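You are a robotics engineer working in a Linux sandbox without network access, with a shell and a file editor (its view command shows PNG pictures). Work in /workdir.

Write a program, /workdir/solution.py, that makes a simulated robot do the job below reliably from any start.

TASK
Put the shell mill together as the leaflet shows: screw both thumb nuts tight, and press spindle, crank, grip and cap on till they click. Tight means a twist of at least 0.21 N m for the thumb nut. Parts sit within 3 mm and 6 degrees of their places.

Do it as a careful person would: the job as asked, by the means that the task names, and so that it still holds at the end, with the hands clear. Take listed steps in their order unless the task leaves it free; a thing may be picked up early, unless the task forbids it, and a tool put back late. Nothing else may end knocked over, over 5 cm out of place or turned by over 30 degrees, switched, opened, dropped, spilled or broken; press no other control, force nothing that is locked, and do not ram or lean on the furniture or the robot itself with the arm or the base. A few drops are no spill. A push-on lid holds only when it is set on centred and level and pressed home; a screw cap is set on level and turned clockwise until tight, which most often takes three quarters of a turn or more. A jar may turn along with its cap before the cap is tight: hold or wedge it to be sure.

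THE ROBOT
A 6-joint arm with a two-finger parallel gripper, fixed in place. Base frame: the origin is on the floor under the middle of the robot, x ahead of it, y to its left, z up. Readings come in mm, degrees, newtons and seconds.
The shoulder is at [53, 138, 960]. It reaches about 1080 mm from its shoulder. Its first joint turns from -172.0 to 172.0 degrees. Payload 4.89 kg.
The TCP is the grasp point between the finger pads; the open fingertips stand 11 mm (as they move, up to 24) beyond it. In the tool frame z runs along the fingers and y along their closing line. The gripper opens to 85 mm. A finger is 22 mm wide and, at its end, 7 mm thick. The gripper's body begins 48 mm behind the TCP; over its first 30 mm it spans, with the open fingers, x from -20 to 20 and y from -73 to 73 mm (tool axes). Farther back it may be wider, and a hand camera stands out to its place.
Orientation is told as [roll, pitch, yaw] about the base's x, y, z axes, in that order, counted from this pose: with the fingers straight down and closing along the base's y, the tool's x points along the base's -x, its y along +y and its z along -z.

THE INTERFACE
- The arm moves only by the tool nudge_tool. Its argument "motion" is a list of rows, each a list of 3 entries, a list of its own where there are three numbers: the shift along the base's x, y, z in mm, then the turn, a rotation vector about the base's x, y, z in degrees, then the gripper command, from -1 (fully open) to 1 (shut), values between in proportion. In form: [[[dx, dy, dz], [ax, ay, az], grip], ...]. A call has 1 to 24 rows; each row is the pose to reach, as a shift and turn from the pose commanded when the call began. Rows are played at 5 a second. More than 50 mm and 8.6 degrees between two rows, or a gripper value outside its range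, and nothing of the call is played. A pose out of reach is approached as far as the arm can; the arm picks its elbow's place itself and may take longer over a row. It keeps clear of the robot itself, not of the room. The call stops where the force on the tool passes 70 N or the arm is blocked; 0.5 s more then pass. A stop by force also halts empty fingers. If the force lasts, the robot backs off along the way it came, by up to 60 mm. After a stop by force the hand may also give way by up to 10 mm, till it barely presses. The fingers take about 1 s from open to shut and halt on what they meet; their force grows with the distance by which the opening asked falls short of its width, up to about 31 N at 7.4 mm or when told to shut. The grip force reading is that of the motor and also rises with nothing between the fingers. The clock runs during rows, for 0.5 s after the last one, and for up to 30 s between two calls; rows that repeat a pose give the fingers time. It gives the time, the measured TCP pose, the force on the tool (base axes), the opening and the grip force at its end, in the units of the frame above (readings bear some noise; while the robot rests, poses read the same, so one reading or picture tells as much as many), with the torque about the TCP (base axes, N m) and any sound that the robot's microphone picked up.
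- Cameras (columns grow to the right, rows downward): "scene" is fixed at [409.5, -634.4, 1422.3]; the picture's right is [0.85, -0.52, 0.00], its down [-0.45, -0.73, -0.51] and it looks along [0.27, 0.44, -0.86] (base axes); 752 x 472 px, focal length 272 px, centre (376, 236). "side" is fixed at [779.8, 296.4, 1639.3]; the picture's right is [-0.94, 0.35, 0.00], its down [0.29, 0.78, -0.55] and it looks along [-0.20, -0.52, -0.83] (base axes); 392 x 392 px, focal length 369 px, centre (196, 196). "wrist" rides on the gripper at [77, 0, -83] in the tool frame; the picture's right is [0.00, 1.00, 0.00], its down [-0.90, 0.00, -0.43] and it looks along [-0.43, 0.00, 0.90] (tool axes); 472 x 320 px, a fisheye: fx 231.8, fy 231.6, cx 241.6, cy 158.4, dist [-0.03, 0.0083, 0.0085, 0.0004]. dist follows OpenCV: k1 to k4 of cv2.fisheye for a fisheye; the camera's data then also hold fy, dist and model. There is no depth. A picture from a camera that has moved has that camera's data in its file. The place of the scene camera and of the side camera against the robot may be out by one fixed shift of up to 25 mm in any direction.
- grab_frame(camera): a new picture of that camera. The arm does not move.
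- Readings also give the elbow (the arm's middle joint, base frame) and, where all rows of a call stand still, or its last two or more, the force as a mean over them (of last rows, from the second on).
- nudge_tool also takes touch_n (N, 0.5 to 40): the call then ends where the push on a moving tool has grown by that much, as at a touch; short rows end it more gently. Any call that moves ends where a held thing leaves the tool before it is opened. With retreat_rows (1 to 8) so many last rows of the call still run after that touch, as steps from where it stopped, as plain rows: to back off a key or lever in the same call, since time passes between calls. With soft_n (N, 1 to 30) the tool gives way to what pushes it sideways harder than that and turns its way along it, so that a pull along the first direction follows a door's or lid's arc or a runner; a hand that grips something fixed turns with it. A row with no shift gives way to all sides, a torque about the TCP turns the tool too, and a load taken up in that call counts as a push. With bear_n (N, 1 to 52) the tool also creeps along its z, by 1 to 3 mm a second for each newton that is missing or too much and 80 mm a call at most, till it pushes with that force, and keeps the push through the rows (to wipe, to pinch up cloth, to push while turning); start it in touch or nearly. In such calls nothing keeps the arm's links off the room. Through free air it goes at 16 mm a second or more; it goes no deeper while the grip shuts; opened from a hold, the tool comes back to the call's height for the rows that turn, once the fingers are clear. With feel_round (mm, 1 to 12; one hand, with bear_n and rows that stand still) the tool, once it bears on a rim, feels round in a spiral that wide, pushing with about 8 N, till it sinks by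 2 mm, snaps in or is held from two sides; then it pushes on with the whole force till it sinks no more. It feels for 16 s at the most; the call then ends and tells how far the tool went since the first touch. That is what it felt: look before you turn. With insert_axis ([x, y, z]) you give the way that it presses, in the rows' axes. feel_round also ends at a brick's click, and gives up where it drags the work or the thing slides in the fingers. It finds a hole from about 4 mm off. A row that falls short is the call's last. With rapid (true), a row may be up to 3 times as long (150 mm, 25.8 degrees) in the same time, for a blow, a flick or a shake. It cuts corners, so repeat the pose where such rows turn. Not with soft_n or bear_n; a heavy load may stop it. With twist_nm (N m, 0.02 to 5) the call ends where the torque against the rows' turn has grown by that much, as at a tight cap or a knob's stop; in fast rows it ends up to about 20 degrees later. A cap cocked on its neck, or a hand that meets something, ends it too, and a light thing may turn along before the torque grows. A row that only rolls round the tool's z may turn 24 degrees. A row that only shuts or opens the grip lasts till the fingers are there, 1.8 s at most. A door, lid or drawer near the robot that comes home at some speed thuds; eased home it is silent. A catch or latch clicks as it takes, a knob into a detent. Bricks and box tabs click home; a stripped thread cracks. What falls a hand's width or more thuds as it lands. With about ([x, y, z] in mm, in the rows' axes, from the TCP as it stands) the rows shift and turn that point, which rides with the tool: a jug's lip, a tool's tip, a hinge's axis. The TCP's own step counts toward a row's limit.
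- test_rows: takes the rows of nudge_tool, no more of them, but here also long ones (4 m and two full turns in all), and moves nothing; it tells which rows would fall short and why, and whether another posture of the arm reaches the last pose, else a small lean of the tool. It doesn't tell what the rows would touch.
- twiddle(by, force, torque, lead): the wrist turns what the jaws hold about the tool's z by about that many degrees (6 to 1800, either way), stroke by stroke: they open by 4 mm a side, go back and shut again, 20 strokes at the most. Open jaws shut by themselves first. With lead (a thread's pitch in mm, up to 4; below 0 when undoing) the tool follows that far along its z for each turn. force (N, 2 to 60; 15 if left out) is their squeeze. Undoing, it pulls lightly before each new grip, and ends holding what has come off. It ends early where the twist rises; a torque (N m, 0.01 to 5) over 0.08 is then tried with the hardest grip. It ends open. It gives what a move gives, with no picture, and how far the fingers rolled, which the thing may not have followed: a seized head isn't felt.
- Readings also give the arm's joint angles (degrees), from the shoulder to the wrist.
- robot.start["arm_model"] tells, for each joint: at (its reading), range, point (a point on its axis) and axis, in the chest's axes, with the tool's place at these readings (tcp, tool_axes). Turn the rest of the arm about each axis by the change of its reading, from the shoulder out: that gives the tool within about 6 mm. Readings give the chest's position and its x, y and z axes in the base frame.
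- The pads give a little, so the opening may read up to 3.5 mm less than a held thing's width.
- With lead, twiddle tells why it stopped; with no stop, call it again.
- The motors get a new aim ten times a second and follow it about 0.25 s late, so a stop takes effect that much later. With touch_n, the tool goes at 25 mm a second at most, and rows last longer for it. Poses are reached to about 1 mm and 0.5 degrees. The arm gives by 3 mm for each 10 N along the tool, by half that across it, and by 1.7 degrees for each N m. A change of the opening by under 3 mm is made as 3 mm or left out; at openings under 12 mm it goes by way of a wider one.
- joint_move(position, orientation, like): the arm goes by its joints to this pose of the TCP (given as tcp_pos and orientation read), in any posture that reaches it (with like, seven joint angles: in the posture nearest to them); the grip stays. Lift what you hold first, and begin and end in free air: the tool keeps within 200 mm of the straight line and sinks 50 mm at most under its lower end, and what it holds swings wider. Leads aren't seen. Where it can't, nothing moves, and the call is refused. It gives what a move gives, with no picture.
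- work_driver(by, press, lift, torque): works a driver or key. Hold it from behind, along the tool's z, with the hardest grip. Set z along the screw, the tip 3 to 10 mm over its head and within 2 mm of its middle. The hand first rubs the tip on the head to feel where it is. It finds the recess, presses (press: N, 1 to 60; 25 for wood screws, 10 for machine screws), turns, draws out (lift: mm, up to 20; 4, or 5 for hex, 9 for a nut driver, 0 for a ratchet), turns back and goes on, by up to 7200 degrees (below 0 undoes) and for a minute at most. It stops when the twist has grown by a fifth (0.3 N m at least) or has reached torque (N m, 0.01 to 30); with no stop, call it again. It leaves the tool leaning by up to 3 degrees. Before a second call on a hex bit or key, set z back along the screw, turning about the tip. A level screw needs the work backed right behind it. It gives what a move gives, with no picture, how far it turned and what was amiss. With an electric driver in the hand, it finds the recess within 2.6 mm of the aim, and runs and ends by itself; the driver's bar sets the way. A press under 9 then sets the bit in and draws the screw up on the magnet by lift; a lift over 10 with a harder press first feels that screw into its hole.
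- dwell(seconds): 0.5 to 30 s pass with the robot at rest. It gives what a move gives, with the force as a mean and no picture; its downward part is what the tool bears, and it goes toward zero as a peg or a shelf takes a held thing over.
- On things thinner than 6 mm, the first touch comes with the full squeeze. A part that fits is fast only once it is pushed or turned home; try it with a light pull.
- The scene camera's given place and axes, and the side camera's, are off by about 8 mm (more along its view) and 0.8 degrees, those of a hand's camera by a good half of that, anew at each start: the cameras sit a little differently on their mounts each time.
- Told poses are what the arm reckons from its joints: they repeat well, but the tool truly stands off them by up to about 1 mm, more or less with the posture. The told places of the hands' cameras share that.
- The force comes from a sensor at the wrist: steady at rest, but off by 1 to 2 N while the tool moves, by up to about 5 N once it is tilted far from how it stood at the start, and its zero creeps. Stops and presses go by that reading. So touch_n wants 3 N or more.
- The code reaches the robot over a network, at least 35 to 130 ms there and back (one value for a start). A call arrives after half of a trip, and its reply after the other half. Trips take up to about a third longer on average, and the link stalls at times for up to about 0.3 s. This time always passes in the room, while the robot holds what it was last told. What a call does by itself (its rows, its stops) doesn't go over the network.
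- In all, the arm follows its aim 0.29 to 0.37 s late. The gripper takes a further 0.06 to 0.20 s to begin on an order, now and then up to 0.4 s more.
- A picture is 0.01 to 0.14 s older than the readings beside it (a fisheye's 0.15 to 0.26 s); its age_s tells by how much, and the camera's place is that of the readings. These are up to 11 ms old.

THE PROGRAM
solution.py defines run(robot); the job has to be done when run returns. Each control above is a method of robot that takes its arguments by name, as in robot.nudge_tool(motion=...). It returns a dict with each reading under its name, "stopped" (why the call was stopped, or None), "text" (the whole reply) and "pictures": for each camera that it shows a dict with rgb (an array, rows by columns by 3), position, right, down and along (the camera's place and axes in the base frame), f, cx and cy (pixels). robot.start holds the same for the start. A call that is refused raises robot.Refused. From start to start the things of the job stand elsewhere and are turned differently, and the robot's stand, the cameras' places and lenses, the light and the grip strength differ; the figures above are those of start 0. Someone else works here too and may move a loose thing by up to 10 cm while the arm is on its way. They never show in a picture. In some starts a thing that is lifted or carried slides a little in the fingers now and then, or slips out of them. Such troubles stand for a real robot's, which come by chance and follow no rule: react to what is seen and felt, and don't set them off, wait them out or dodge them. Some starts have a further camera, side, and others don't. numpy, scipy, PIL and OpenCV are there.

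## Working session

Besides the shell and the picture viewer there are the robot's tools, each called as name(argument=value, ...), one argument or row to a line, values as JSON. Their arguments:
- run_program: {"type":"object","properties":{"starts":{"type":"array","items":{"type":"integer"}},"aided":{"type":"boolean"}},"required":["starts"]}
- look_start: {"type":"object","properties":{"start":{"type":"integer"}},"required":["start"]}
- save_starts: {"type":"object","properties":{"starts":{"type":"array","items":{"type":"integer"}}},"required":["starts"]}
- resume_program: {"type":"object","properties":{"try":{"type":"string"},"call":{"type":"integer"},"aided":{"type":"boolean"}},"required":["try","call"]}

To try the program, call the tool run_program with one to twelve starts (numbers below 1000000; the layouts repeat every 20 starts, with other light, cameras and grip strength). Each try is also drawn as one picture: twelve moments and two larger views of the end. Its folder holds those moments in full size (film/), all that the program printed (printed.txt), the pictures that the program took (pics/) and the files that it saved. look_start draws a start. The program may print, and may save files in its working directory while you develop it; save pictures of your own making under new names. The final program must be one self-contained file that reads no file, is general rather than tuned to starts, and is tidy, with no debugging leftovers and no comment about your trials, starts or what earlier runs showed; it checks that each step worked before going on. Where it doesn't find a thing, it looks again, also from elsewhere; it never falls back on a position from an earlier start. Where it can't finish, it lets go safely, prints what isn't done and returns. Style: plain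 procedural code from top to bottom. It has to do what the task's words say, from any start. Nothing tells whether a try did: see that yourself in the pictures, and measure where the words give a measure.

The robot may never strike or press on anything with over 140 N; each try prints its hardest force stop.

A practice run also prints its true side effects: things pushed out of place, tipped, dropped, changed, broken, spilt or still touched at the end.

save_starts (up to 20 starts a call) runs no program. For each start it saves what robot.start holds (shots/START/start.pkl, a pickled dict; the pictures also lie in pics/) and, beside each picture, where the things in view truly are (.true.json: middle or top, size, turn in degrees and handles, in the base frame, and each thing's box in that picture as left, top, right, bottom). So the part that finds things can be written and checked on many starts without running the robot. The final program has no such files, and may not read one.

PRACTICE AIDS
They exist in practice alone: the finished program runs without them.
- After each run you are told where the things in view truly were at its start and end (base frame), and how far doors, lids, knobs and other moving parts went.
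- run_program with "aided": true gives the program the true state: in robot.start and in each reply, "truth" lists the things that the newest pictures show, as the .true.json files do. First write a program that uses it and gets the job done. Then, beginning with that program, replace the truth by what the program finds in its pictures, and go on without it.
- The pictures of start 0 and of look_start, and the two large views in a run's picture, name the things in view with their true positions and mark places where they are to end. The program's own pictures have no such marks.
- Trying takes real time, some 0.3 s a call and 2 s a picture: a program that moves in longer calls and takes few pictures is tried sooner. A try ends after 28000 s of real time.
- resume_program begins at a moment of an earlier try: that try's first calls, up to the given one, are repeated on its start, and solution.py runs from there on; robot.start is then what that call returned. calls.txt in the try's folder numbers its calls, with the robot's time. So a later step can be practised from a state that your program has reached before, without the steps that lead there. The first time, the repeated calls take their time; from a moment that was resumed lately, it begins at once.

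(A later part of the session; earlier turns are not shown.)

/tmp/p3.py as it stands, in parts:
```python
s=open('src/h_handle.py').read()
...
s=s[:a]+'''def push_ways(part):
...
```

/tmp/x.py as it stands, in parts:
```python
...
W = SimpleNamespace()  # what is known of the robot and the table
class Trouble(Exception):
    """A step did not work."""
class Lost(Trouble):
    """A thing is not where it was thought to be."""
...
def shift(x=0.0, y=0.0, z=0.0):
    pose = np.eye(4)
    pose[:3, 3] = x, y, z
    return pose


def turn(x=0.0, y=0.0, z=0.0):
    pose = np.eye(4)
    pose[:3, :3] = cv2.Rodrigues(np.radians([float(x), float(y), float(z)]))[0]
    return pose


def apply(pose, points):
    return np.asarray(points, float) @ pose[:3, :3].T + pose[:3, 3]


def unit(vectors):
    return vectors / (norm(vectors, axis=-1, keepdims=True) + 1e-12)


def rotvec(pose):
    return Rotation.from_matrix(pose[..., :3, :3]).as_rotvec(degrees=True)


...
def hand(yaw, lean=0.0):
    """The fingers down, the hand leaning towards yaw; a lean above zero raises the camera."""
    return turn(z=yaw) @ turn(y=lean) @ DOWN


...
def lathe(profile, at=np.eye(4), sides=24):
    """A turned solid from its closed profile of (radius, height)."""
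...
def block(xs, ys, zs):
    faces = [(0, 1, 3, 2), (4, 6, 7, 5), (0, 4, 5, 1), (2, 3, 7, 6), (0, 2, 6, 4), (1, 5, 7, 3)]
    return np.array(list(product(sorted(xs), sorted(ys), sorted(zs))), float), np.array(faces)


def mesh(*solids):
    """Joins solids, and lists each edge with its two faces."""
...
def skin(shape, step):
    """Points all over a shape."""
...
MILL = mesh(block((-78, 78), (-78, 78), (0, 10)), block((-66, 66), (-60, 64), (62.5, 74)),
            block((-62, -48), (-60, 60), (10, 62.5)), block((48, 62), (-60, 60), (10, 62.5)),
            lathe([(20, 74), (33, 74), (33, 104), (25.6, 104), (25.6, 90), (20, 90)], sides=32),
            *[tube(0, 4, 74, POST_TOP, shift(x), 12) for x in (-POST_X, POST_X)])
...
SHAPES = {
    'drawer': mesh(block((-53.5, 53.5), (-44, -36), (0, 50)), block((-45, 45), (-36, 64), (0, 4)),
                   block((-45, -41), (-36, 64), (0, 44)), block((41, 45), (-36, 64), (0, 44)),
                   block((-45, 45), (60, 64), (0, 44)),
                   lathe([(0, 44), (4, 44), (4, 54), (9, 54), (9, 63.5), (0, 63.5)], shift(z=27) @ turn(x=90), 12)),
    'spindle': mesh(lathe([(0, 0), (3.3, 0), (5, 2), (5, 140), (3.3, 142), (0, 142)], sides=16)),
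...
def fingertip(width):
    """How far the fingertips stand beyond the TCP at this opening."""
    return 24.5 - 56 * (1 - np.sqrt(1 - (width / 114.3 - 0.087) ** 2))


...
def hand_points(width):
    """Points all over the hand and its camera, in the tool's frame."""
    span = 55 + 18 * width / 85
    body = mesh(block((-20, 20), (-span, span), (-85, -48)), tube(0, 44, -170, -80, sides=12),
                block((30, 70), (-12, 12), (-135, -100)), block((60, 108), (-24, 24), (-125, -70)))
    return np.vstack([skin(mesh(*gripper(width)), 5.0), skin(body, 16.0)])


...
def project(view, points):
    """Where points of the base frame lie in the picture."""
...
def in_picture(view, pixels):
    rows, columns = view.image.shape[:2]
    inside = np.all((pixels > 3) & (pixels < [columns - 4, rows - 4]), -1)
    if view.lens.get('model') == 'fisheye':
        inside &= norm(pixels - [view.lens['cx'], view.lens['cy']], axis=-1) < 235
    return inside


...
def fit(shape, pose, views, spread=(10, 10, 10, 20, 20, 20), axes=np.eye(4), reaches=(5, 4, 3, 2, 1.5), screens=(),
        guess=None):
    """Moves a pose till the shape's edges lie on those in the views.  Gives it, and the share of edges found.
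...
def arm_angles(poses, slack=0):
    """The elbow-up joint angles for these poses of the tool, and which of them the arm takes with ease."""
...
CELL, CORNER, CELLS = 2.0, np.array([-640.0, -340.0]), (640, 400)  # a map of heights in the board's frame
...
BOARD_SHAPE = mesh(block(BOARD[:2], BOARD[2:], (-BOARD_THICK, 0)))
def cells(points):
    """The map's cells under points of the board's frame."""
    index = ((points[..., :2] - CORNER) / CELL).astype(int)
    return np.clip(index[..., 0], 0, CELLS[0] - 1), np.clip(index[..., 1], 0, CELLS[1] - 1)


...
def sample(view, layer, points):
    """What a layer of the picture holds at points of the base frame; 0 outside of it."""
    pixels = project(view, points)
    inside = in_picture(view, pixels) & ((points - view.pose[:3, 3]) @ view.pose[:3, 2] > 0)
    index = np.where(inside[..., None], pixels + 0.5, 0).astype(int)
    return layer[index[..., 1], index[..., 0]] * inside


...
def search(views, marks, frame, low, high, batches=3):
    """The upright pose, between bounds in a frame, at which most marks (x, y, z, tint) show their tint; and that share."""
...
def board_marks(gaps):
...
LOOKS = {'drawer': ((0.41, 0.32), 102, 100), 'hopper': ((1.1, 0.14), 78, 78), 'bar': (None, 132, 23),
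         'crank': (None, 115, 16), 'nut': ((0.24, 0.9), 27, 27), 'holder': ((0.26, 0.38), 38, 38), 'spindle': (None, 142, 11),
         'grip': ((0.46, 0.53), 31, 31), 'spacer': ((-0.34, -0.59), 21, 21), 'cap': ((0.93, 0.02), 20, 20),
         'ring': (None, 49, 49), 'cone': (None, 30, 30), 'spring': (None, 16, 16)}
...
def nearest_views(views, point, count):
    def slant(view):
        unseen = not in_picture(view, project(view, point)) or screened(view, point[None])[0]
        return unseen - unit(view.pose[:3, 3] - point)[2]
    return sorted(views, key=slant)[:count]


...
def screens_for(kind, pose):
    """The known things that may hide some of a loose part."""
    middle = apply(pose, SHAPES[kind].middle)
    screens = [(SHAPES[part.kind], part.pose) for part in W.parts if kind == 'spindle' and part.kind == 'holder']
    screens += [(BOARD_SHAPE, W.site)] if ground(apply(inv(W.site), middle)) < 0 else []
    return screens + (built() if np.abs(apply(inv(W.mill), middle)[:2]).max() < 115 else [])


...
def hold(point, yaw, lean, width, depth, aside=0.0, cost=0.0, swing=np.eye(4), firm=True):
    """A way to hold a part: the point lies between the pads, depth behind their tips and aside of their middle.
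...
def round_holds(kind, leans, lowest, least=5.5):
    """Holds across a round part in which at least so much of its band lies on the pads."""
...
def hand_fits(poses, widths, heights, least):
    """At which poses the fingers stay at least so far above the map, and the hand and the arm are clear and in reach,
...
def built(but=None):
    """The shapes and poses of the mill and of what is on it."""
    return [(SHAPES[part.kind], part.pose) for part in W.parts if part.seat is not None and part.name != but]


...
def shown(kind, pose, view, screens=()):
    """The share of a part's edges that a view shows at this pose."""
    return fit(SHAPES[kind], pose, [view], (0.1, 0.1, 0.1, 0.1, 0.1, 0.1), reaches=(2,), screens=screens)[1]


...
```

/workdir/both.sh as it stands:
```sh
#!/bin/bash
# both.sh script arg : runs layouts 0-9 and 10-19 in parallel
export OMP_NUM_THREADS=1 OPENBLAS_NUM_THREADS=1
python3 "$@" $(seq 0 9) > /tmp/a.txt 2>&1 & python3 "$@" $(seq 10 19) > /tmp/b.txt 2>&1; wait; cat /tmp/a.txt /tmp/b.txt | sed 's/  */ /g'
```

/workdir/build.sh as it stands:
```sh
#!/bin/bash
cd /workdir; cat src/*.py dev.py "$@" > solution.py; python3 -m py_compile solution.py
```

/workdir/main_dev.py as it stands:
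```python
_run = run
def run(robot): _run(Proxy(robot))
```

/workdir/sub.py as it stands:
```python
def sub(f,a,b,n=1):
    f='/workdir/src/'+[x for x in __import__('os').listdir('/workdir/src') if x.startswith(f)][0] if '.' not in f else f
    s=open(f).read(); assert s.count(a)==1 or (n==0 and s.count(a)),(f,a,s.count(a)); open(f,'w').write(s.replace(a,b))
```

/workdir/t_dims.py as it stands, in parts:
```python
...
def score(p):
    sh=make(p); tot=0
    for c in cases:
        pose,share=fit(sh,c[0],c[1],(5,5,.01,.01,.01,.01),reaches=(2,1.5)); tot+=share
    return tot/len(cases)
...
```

```bash
cd /workdir && cp -r src src_bak_034 && cat > /tmp/wrap.py <<'EOF'
from sub import sub
sub('b_', """    'hopper': mesh(lathe([(25, 0), (28.3, 0), (28.3, 11.5), (43, 33.5), (43, 46), (40, 46), (40, 35), (25, 12)], sides=40)),""",
"""    'hopper': mesh(lathe([(25, 0), (28.3, 0), (28.3, 11.5), (43, 33.5), (43, 46), (40, 46), (40, 35), (25, 12)],
                         sides=40)),""")
sub('b_', """'spacer': (46, -2, 5), 'crank': (23, -1, 6),
           'grip'""", """'spacer': (46, -2, 5),
           'crank': (23, -1, 6), 'grip'""")
sub('b_', """        solids += [block((-11 - spare, 11 + spare), (side * (half - spare), side * (half + 7 + spare)), (tip - 38, tip)),
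""", """        pad = side * (half - spare), side * (half + 7 + spare)
        solids += [block((-11 - spare, 11 + spare), pad, (tip - 38, tip)),
""")
sub('c_', """    colours = np.maximum(colours, 1.0)
    colours = colours ** 2 / (colours.mean((1, 2), keepdims=True) + 0.6 * colours.max((1, 2), keepdims=True))  # as light
""", """    colours = np.maximum(colours, 1.0)  # and squared, for it is light that a pixel on an edge mixes
    colours = colours ** 2 / (colours.mean((1, 2), keepdims=True) + 0.6 * colours.max((1, 2), keepdims=True))
""")
sub('d_', """    base = np.degrees(np.arctan2(wrists[:, 1], wrists[:, 0]) - np.arcsin(133 / np.maximum(norm(wrists[:, :2], axis=1), 140)))
    angles = np.tile([0.0, 15, 95, 110, 90, 0], (len(poses), 1))
    angles[:, 0] = base
""", """    aside = np.arcsin(133 / np.maximum(norm(wrists[:, :2], axis=1), 140))
    angles = np.tile([0.0, 15, 95, 110, 90, 0], (len(poses), 1))
    angles[:, 0] = np.degrees(np.arctan2(wrists[:, 1], wrists[:, 0]) - aside)
""")
sub('d_', """    within = np.all((angles + slack > [-102, -80, 22, -40, 25, -160]) & (angles - slack < [160, 100, 150, 240, 155, 160]), 1)
""", """    within = np.all((angles + slack > EASY_RANGE[0]) & (angles - slack < EASY_RANGE[1]), 1)
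""")
sub('d_', """WRIST = 242.0""", """EASY_RANGE = [-102, -80, 22, -40, 25, -160], [160, 100, 150, 240, 155, 160]  # of those joints
WRIST = 242.0""")
sub('d_', """    costs = np.abs(angles - W.angles).max(1) / 12 + np.abs(choices[:, 1] - pitch) / 4 + 20 * choices[:, 2] + 30 * blocked
""", """    costs = np.abs(choices[:, 1] - pitch) / 4 + 20 * choices[:, 2] + 30 * blocked
    costs += np.abs(angles - W.angles).max(1) / 12
""")
sub('d_', """        costs += 25 * (unit((eyes - target) @ counts) @ unit((view.pose[:3, 3] - target) @ counts) > np.cos(np.radians(32)))
""", """        alike = unit((eyes - target) @ counts) @ unit((view.pose[:3, 3] - target) @ counts)
        costs += 25 * (alike > np.cos(np.radians(32)))
""")
sub('e_ta', '''"""The upright pose, between bounds in a frame, at which most marks (x, y, z, tint) show their tint; and that share."""''',
 '''"""The upright pose, between bounds in a frame, at which most marks (x, y, z, tint) show their tint."""''')
sub('e_ta', """        shares = np.array([(sample(view, layer, points) == marks[:, 3]).mean(1) for view, layer in zip(views, layers)])
        order = np.argsort(-shares.sum(0))[:40]
        best = places[order]
    return poses[order[0]], shares[:, order[0]].max()
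""", """        shares = sum((sample(view, layer, points) == marks[:, 3]).mean(1) for view, layer in zip(views, layers))
        order = np.argsort(-shares)[:40]
        best = places[order]
    return poses[order[0]]
""")
sub('g_', """    W.site, _ = search(views, board_marks([25]), np.eye(4), (100, -800, 600, -200), (900, 800, 900, 20), 30 + 40 * attempt)
""", """    W.site = search(views, board_marks([25]), np.eye(4), (100, -800, 600, -200), (900, 800, 900, 20), 30 + 40 * attempt)
""")
sub('g_', "W.site, _ = search(near", "W.site = search(near")
sub('g_', "leaflet, _ = search(near", "leaflet = search(near")
sub('e_tp', """        cv2.fillConvexPoly(mask, cv2.convexHull(project(view, apply(view.tool, skin(mesh(solid), 12))).astype(np.int32)), 1)
""", """        pixels = project(view, apply(view.tool, skin(mesh(solid), 12)))
        cv2.fillConvexPoly(mask, cv2.convexHull(pixels.astype(np.int32)), 1)
""")
sub('e_tp', """                level[side] = (cv2.blur(flat[..., 0] * weight, (size, size)) / (cv2.blur(weight, (size, size)) + 1e-4))[side]
""", """                mean = cv2.blur(flat[..., 0] * weight, (size, size)) / (cv2.blur(weight, (size, size)) + 1e-4)
                level[side] = mean[side]
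""")
sub('e_u', """         'crank': (None, 115, 16), 'nut': ((0.24, 0.9), 27, 27), 'holder': ((0.26, 0.38), 38, 38), 'spindle': (None, 142, 11),
         'grip': ((0.46, 0.53), 31, 31), 'spacer': ((-0.34, -0.59), 21, 21), 'cap': ((0.93, 0.02), 20, 20),
         'ring': (None, 49, 49), 'cone': (None, 30, 30), 'spring': (None, 16, 16)}""",
"""         'crank': (None, 115, 16), 'nut': ((0.24, 0.9), 27, 27), 'holder': ((0.26, 0.38), 38, 38),
         'spindle': (None, 142, 11), 'grip': ((0.46, 0.53), 31, 31), 'spacer': ((-0.34, -0.59), 21, 21),
         'cap': ((0.93, 0.02), 20, 20), 'ring': (None, 49, 49), 'cone': (None, 30, 30), 'spring': (None, 16, 16)}""")
sub('e_u', """        gap = np.hypot(x, y) - width / 2 if length == width else np.maximum(abs(along) - length / 2, abs(across) - width / 2)
""", """        gap = (np.hypot(x, y) if length == width else np.maximum(abs(along) - (length - width) / 2, abs(across)))
        inner, outer = gap < width / 2, (gap > width / 2 + 2) & (gap < width / 2 + 8)
""".replace("gap = (np.hypot(x, y) if length == width else np.maximum(abs(along) - (length - width) / 2, abs(across)))", "out = np.hypot(x, y) if length == width else np.maximum(abs(along) - (length - width) / 2, abs(across))").replace("gap < width / 2, (gap > width / 2 + 2) & (gap < width / 2 + 8)", "out < width / 2, (out > width / 2 + 2) & (out < width / 2 + 8)"))
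sub('e_u', """        inner, outer = gap < 0, (gap > 2) & (gap < 8)
""", "")
sub('e_u', """            found.append((*(CORNER + CELL * (np.array([i, j]) + 0.5)), headings[np.argmax([s[i, j] for s in scores])], best[i, j]))
""", """            yaw = headings[np.argmax([score[i, j] for score in scores])]
            found.append((*(CORNER + CELL * (np.array([i, j]) + 0.5)), yaw, best[i, j]))
""")
sub('e_u', """        turns = [turn(z=angle) @ turn(y=slope) for slope in slopes for angle in range(0, 360, 24 if slope % 180 else 360)]
        turns += [shift(x, y) for x, y in product(max(11, LOOKS[kind][1] / 3.5) * np.array([-1, 0, 1]), repeat=2) if x or y]
""", """        turns = [turn(z=angle) @ turn(y=slope) for slope in slopes
                 for angle in range(0, 360, 24 if slope % 180 else 360)]
        aside = max(11, LOOKS[kind][1] / 3.5)
        turns += [shift(x, y) for x, y in product((-aside, 0, aside), repeat=2) if x or y]
""")
sub('e_u', """        fits = [fit(SHAPES[kind], pose, views, (6, 6, 3, 20, 20, 20), reaches=reaches, screens=screens) for pose in starts]
""", """        fits = [fit(SHAPES[kind], pose, views, (6, 6, 3, 20, 20, 20), reaches=reaches, screens=screens)
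                for pose in starts]
""")
sub('e_u', """    cv2.fillConvexPoly(covered, cv2.convexHull(np.stack(cells(np.vstack([points, cast[points[:, 2] < 110]]))[::-1], 1).astype(np.int32)), 1)
""", """    spots = np.stack(cells(np.vstack([points, cast[points[:, 2] < 110]]))[::-1], 1)
    cv2.fillConvexPoly(covered, cv2.convexHull(spots.astype(np.int32)), 1)
""")
sub('e_u', """        near = nearest_views(views, holder.pose[:3, 3], 3)
        pose, share = fit(SHAPES['spindle'], holder.pose, near, (2, 2, 0.01, 1, 1, 0.01), screens=screens_for('spindle', holder.pose))
""", """        near, screens = nearest_views(views, holder.pose[:3, 3], 3), screens_for('spindle', holder.pose)
        pose, share = fit(SHAPES['spindle'], holder.pose, near, (2, 2, 0.01, 1, 1, 0.01), screens=screens)
""")
sub('f_', """    return SimpleNamespace(pose=pose, width=width, cost=cost, point=np.array(point, float), yaw=yaw, swing=swing, firm=firm)
""", """    return SimpleNamespace(pose=pose, width=width, cost=cost, point=np.array(point, float), yaw=yaw, swing=swing,
                           firm=firm)
""")
sub('f_', """        on_pad = apply(inv(one.pose), band)
        touching = np.mean((np.abs(on_pad[:, 0]) < 10.5) & (on_pad[:, 2] < tip) & (on_pad[:, 2] > tip - 37)) * (high - low)
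""", """        x, _, z = apply(inv(one.pose), band).T
        touching = np.mean((np.abs(x) < 10.5) & (z < tip) & (z > tip - 37)) * (high - low)
""")
sub('f_', """        return [hold((0, 0, 71 + off), yaw + roll, lean, 10, depth, cost=abs(off) / 8 + abs(roll) / 3 + 2 * (4 - depth))
                for off, yaw, roll, lean, depth in product(range(-56, 57, 14), (0, 180), (0, 8, -8), (90, -90), (4, 3, 2))]
""", """        choices = product(range(-56, 57, 14), (0, 180), (0, 8, -8), (90, -90), (4, 3, 2))
        return [hold((0, 0, 71 + off), yaw + roll, lean, 10, depth, cost=abs(off) / 8 + abs(roll) / 3 + 2 * (4 - depth))
                for off, yaw, roll, lean, depth in choices]
""")
sub('f_', """        return round_holds(part.kind, (0, 20, -20, 35, -35, 48, 65, 80, -48, -65, 95, -80, 115, -95, 135, -115), 1.5, 2.5)
""", """        leans = 0, 20, -20, 35, -35, 48, 65, 80, -48, -65, 95, -80, 115, -95, 135, -115
        return round_holds(part.kind, leans, 1.5, 2.5)
""")
sub('f_', """    holds = []
    for (rank, x), end, lean, askew, contact in product(enumerate(places), (0, 180), (0, 20, -20, 35), range(-27, 28, 9), (6.5, 5, 3.5)):
""", """    holds, choices = [], product(enumerate(places), (0, 180), (0, 20, -20, 35), range(-27, 28, 9), (6.5, 5, 3.5))
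    for (rank, x), end, lean, askew, contact in choices:
""")
sub('f_', """    return np.abs(angles[:, 5]) / 60 + np.abs(angles[:, 4] - 90) / 40 + np.clip(55 - farthest[:, 2], 0, None) / 6 + 1e3 * ~within
""", """    stretch = np.clip(55 - farthest[:, 2], 0, None)
    return np.abs(angles[:, 5]) / 60 + np.abs(angles[:, 4] - 90) / 40 + stretch / 6 + 1e3 * ~within
""")
sub('f_', """        fits = hand_fits(W.mill @ shift(z=max(stop, 0)) @ seats @ grasp.pose, [grasp.width, grasp.width + 10], heights, -1.5)
""", """        lowest = W.mill @ shift(z=max(stop, 0)) @ seats @ grasp.pose
        fits = hand_fits(lowest, [grasp.width, grasp.width + 10], heights, -1.5)
""")
sub('g_', '''"""Finds the board, the mill on it and the leaflet behind it.  Takes two closer views and adds them to the others."""''',
 '''"""Finds the board, the mill on it and the leaflet behind it.  Adds two closer views to the others."""''')
sub('g_', """    colours = [view.image[tuple(project(view, bare)[in_picture(view, project(view, bare))].astype(int).T[::-1])] for view in near]
""", """    colours = []
    for view in near:
        pixels = project(view, bare)
        columns, rows = pixels[in_picture(view, pixels)].astype(int).T
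        colours.append(view.image[rows, columns])
""")
sub('g_', """    fits = [fit(BOARD_SHAPE, guess, overviews + views, (5, 5, 0.01, 0.01, 0.01, 1), reaches=(8, 6, 4, 3, 2, 1.5), screens=[(MILL, W.mill)])
""", """    fits = [fit(BOARD_SHAPE, guess, overviews + views, (5, 5, 0.01, 0.01, 0.01, 1), reaches=(8, 6, 4, 3, 2, 1.5),
                screens=[(MILL, W.mill)])
""")
sub('g_', """    doubtful = len(views) == 1 and norm((pose - W.mill)[:3, 3]) > 1.5 and shown('mill', W.mill, views[0], screens) > 0.5 * share
""", """    moved = norm((pose - W.mill)[:3, 3]) > 1.5
    doubtful = len(views) == 1 and moved and shown('mill', W.mill, views[0], screens) > 0.5 * share
""")
sub('g_', """        starts = [W.mill @ shift(x, y) @ turn(z=yaw) for x, y in product(range(-112, 113, 28), repeat=2) for yaw in (-8, 0, 8)]
""", """        steps = range(-112, 113, 28)
        starts = [W.mill @ shift(x, y) @ turn(z=yaw) for x, y, yaw in product(steps, steps, (-8, 0, 8))]
""")
sub('g_', '''"""Looks for a fallen part on and round the mill, where the views of that have changed; tells whether it is there."""''',
 '''"""Looks for a fallen part on and round the mill, where its views have changed; tells whether it is there."""''')
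sub('h_', """    pose, share = fit(SHAPES[W.held.kind], view.tool @ W.in_hand, [view], (3, 1, 2, 2, 4, 1), view.tool, reaches, built())
""", """    guess = view.tool @ W.in_hand
    pose, share = fit(SHAPES[W.held.kind], guess, [view], (3, 1, 2, 2, 4, 1), view.tool, reaches, built())
""")
sub('h_', """    slid = [max(norm(apply(now - before, middle)) / 2.2, norm(rotvec(now @ inv(before))) / 4) for before in (W.in_hand, first)]
""", """    slid = [max(norm(apply(now - before, middle)) / 2.2, norm(rotvec(now @ inv(before))) / 4)
            for before in (W.in_hand, first)]
""")
sub('h_', """    space = CELL * cv2.distanceTransform(((heights == 0) & (plan[..., 2] == 0) & ~lane & ~near_tall).astype(np.uint8), cv2.DIST_L2, 3)
""", """    bare = (heights == 0) & (plan[..., 2] == 0) & ~lane & ~near_tall
    space = CELL * cv2.distanceTransform(bare.astype(np.uint8), cv2.DIST_L2, 3)
""")
sub('h_', """    fingers = np.vstack([hand_points(width) for width in widths])
""", """    fingers = np.vstack([hand_points(width) for width in widths])
    least = np.where(fingers[:, 2] < 2, 5, 0.5)
""")
sub('h_', "[:, 2] < np.where(fingers[:, 2] < 2, 5, 0.5)):", "[:, 2] < least):")
sub('h_', """            ways += [(length + 3 * tip, [W.site @ frame @ shift(rear + gone, 0, tip + fingertip(0)) @ hand(side) for gone in (-4, length / 2, length)])
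                     for tip in np.arange(level + 1.2, min(top - 2.5, level + 14), 2) for side in (0, 180)]
""", """            for tip, side in product(np.arange(level + 1.2, min(top - 2.5, level + 14), 2), (0, 180)):
                path = [W.site @ frame @ shift(rear + gone, 0, tip + fingertip(0)) @ hand(side)
                        for gone in (-4, length / 2, length)]
                ways.append((length + 3 * tip, path))
""")
# tweaks
sub('h_', """        raise Trouble(f'the fingers have no room at the {part.kind}')
""", """        W.misses.append((part.kind, apply(part.pose, SHAPES[part.kind].middle)))
        raise Lost(f'the fingers have no room at the {part.kind}')
""")
sub('h_', """            costs += np.abs(arm_angles(tools[good])[0] - W.angles).max(1) / 40
""", """            costs += np.abs(arm_angles(tools[good])[0] - W.angles).max(1) / 40
            costs += W.random.uniform(0, 6 if wanted else 0, len(costs))  # a new lie offers the spindle new holds
""")
EOF
PYTHONPATH=. python3 /tmp/wrap.py && python3 final.py /tmp/x.py; grep -n -v '^\s*say(' src/*.py | awk -F: '{l=$0; sub(/^[^:]*:[^:]*:/,"",l); if (length(l)>120) print $1":"$2": "l}'; grep -n "search(" *.py | grep -v "final_033\|solution.py" | head
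```

```text
undefined set()
lines 1859 longest 120 over 120: 0
collect.py:10:    W.site, share = search(views, board_marks([25]), np.eye(4), (100, -800, 600, -200), (900, 800, 900, 20), 30)
collect.py:16:    W.site, share = search(views, board_marks([7, 18]), W.site, (-40, -40, -40, -5), (40, 40, 40, 5))
collect.py:24:    leaf, share = search(views, leaflet_marks(), W.site, (-250, 170, -10, -30), (250, 450, -10, 30), 8)
t_board.py:7:        pose,share=search(vs,board_marks([25]),np.eye(4),(100,-800,600,-200),(900,800,900,20),30000)
t_leaf.py:7:    pose,share=search(views,leaflet_marks(),S,(-250,170,-10,-30),(250,450,-10,30),8000)
t_prep.py:6:    leaflet,_=search(d.over,leaflet_marks(),W.site,(-250,170,-BOARD_THICK,-30),(250,450,-BOARD_THICK,30),8)
t_slides.py:8:            v=[np.array(x.split(),float) for x in re.findall(r'\[(.*?)\]',l)]; t=int(w[-1]); sh=float(re.search(r'\] ([\d.]+) TRUTH',l)[1])
t_slips.py:6:        m=re.search(r' t ([\d.]+) p \[([^\]]*)\].* w ([\d.]+) ([\d.]+)',l)
t_takes.py:7:            nxt=''.join(L[i+1:i+4]); bad=re.search(r"TROUBLE Trouble\('the \w+ (could not|has moved|did not)",nxt)
```

```bash
cd /workdir && ./build.sh main_dev.py; time ./both.sh t_sp3.py x | grep -v "^ " | cut -c1-150
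```

```text
0 [ 237.2 -103.1 5. ] ax [-62.4 27.6] tilt 90.0 yaw 152.4 ok seat yaw 60 3s
0 [-217.2 88. 5. ] ax [-76.3 -13.7] tilt 90.0 yaw -166.3 ok seat yaw 60 1s
1 [ -15. -167.7 5. ] ax [-55.1 34.9] tilt 90.0 yaw 145.1 ok seat yaw 120 1s
1 [-230.3 -6.2 5. ] ax [83.1 -6.9] tilt 90.0 yaw -6.9 ok seat yaw 120 7s
2 [-231.3 -105.3 5. ] ax [ 79.2 -10.8] tilt 90.0 yaw -10.8 ok seat yaw 90 1s
2 [-211.5 -18.8 5. ] ax [-75.4 14.6] tilt 90.0 yaw 165.4 ok seat yaw 90 1s
3 [-247.9 -87.9 5. ] ax [ 37.9 -52.1] tilt 90.0 yaw -52.1 ok seat yaw 60 1s
3 [200.5 98. -5. ] ax [-79.9 10.1] tilt 90.0 yaw 169.9 ok seat yaw 60 3s
4 [-119.7 -111.4 5. ] ax [-37.5 -52.5] tilt 90.0 yaw -127.5 ok seat yaw 240 1s
4 [-216.5 101.4 5. ] ax [ 19.8 -70.2] tilt 90.0 yaw -70.2 ok seat yaw 240 1s
5 [-194.2 7. 5. ] ax [13.8 76.2] tilt 90.0 yaw 76.2 ok seat yaw 60 3s
5 [-188.8 -114.8 5. ] ax [-24. 66.] tilt 90.0 yaw 114.0 ok seat yaw 60 1s
6 [-234.6 -119.7 5. ] ax [-61.6 28.4] tilt 90.0 yaw 151.6 ok seat yaw 120 1s
6 [-195.2 -15.9 5. ] ax [-47. 43.] tilt 90.0 yaw 137.0 ok seat yaw 120 1s
7 [-269.3 -16.7 5. ] ax [ 4.7 -85.3] tilt 90.0 yaw -85.3 ok seat yaw 300 1s
7 [-230.2 -174.4 5. ] ax [-12.2 77.8] tilt 90.0 yaw 102.2 ok seat yaw 120 1s
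8 [130.8 -59.5 5. ] ax [ -5.9 -84.1] tilt 90.0 yaw -95.9 ok seat yaw 300 1s
8 [-214.1 -114.9 5. ] ax [ 6.5 83.5] tilt 90.0 yaw 83.5 ok seat yaw 120 1s
9 [-203.1 217.1 5. ] ax [ 3. -87.] tilt 90.0 yaw -87.0 ok seat yaw 240 4s
9 [-170.5 -71.8 5. ] ax [-67.7 -22.3] tilt 90.0 yaw -157.7 ok seat yaw 60 2s
10 [-217.2 88. 5. ] ax [-76.3 -13.7] tilt 90.0 yaw -166.3 ok seat yaw 90 2s
10 [-198.4 -15.1 5. ] ax [ 0.1 -89.9] tilt 90.0 yaw -89.9 ok seat yaw 300 2s
11 [-230.3 -6.2 5. ] ax [83.1 -6.9] tilt 90.0 yaw -6.9 ok seat yaw 60 3s
11 [-231.3 -105.3 5. ] ax [ 79.2 -10.8] tilt 90.0 yaw -10.8 ok seat yaw 60 1s
12 [-211.5 -18.8 5. ] ax [-75.4 14.6] tilt 90.0 yaw 165.4 ok seat yaw 120 2s
12 [-311.5 92. 5. ] ax [ 36.9 -53.1] tilt 90.0 yaw -53.0 ok seat yaw 300 2s
13 [-247.9 -87.9 5. ] ax [ 37.9 -52.1] tilt 90.0 yaw -52.1 ok seat yaw 60 2s
13 [-119.7 -111.4 5. ] ax [-37.5 -52.5] tilt 90.0 yaw -127.5 ok seat yaw 60 2s
14 [-216.5 101.4 5. ] ax [ 19.8 -70.2] tilt 90.0 yaw -70.2 ok seat yaw 240 2s
14 [-349.8 80.1 5. ] ax [ 60.9 -29.1] tilt 90.0 yaw -29.1 ok seat yaw 240 2s
15 [-194.2 7. 5. ] ax [13.8 76.2] tilt 90.0 yaw 76.2 ok seat yaw 120 3s
15 [-188.8 -114.8 5. ] ax [-24. 66.] tilt 90.0 yaw 114.0 ok seat yaw 120 2s
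16 [-195.2 -15.9 5. ] ax [-47. 43.] tilt 90.0 yaw 137.0 ok seat yaw 90 2s
16 [-269.3 -16.7 5. ] ax [ 4.7 -85.3] tilt 90.0 yaw -85.3 ok seat yaw 119 2s
17 [-230.2 -174.4 5. ] ax [-12.2 77.8] tilt 90.0 yaw 102.2 ok seat yaw 120 2s
17 [130.8 -59.5 5. ] ax [ -5.9 -84.1] tilt 90.0 yaw -95.9 ok seat yaw 240 2s
18 [-214.1 -114.9 5. ] ax [ 6.5 83.5] tilt 90.0 yaw 83.5 ok seat yaw 60 2s
18 [-170.5 -71.8 5. ] ax [-67.7 -22.3] tilt 90.0 yaw -157.7 ok seat yaw 60 2s
19 [-193.6 155.8 -5. ] ax [-75.6 -14.4] tilt 90.0 yaw -165.6 ok seat yaw 120 1s
19 [-250.7 -47. 5. ] ax [-27.1 -62.9] tilt 90.0 yaw -117.1 ok seat yaw 300 1s
real	0m38.120s
user	1m11.886s
sys	0m0.651s
```

```bash
cd /workdir && time ./both.sh t_dry.py x | cut -c1-170 | tail -45
```

```text
0 16s rows 3180

1 27s rows 3408

2 22s rows 3139

3 24s rows 3441

4 18s rows 3309

5 17s rows 3121

6 21s rows 3119

7 15s rows 3221

8 20s rows 3338

9 12s rows 2872

10 32s rows 3142

11 18s rows 2957

12 13s rows 2847

13 20s rows 3297

14 12s rows 3071

15 13s rows 2991

16 16s rows 3182

17 21s rows 3302

18 22s rows 3344

19 13s rows 3039

real	3m12.412s
user	6m8.455s
sys	0m1.349s
```

```bash
cd /workdir && python3 final.py && cp solution.py final_035.py
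```

```text
undefined set()
lines 1859 longest 120 over 120: 0
```

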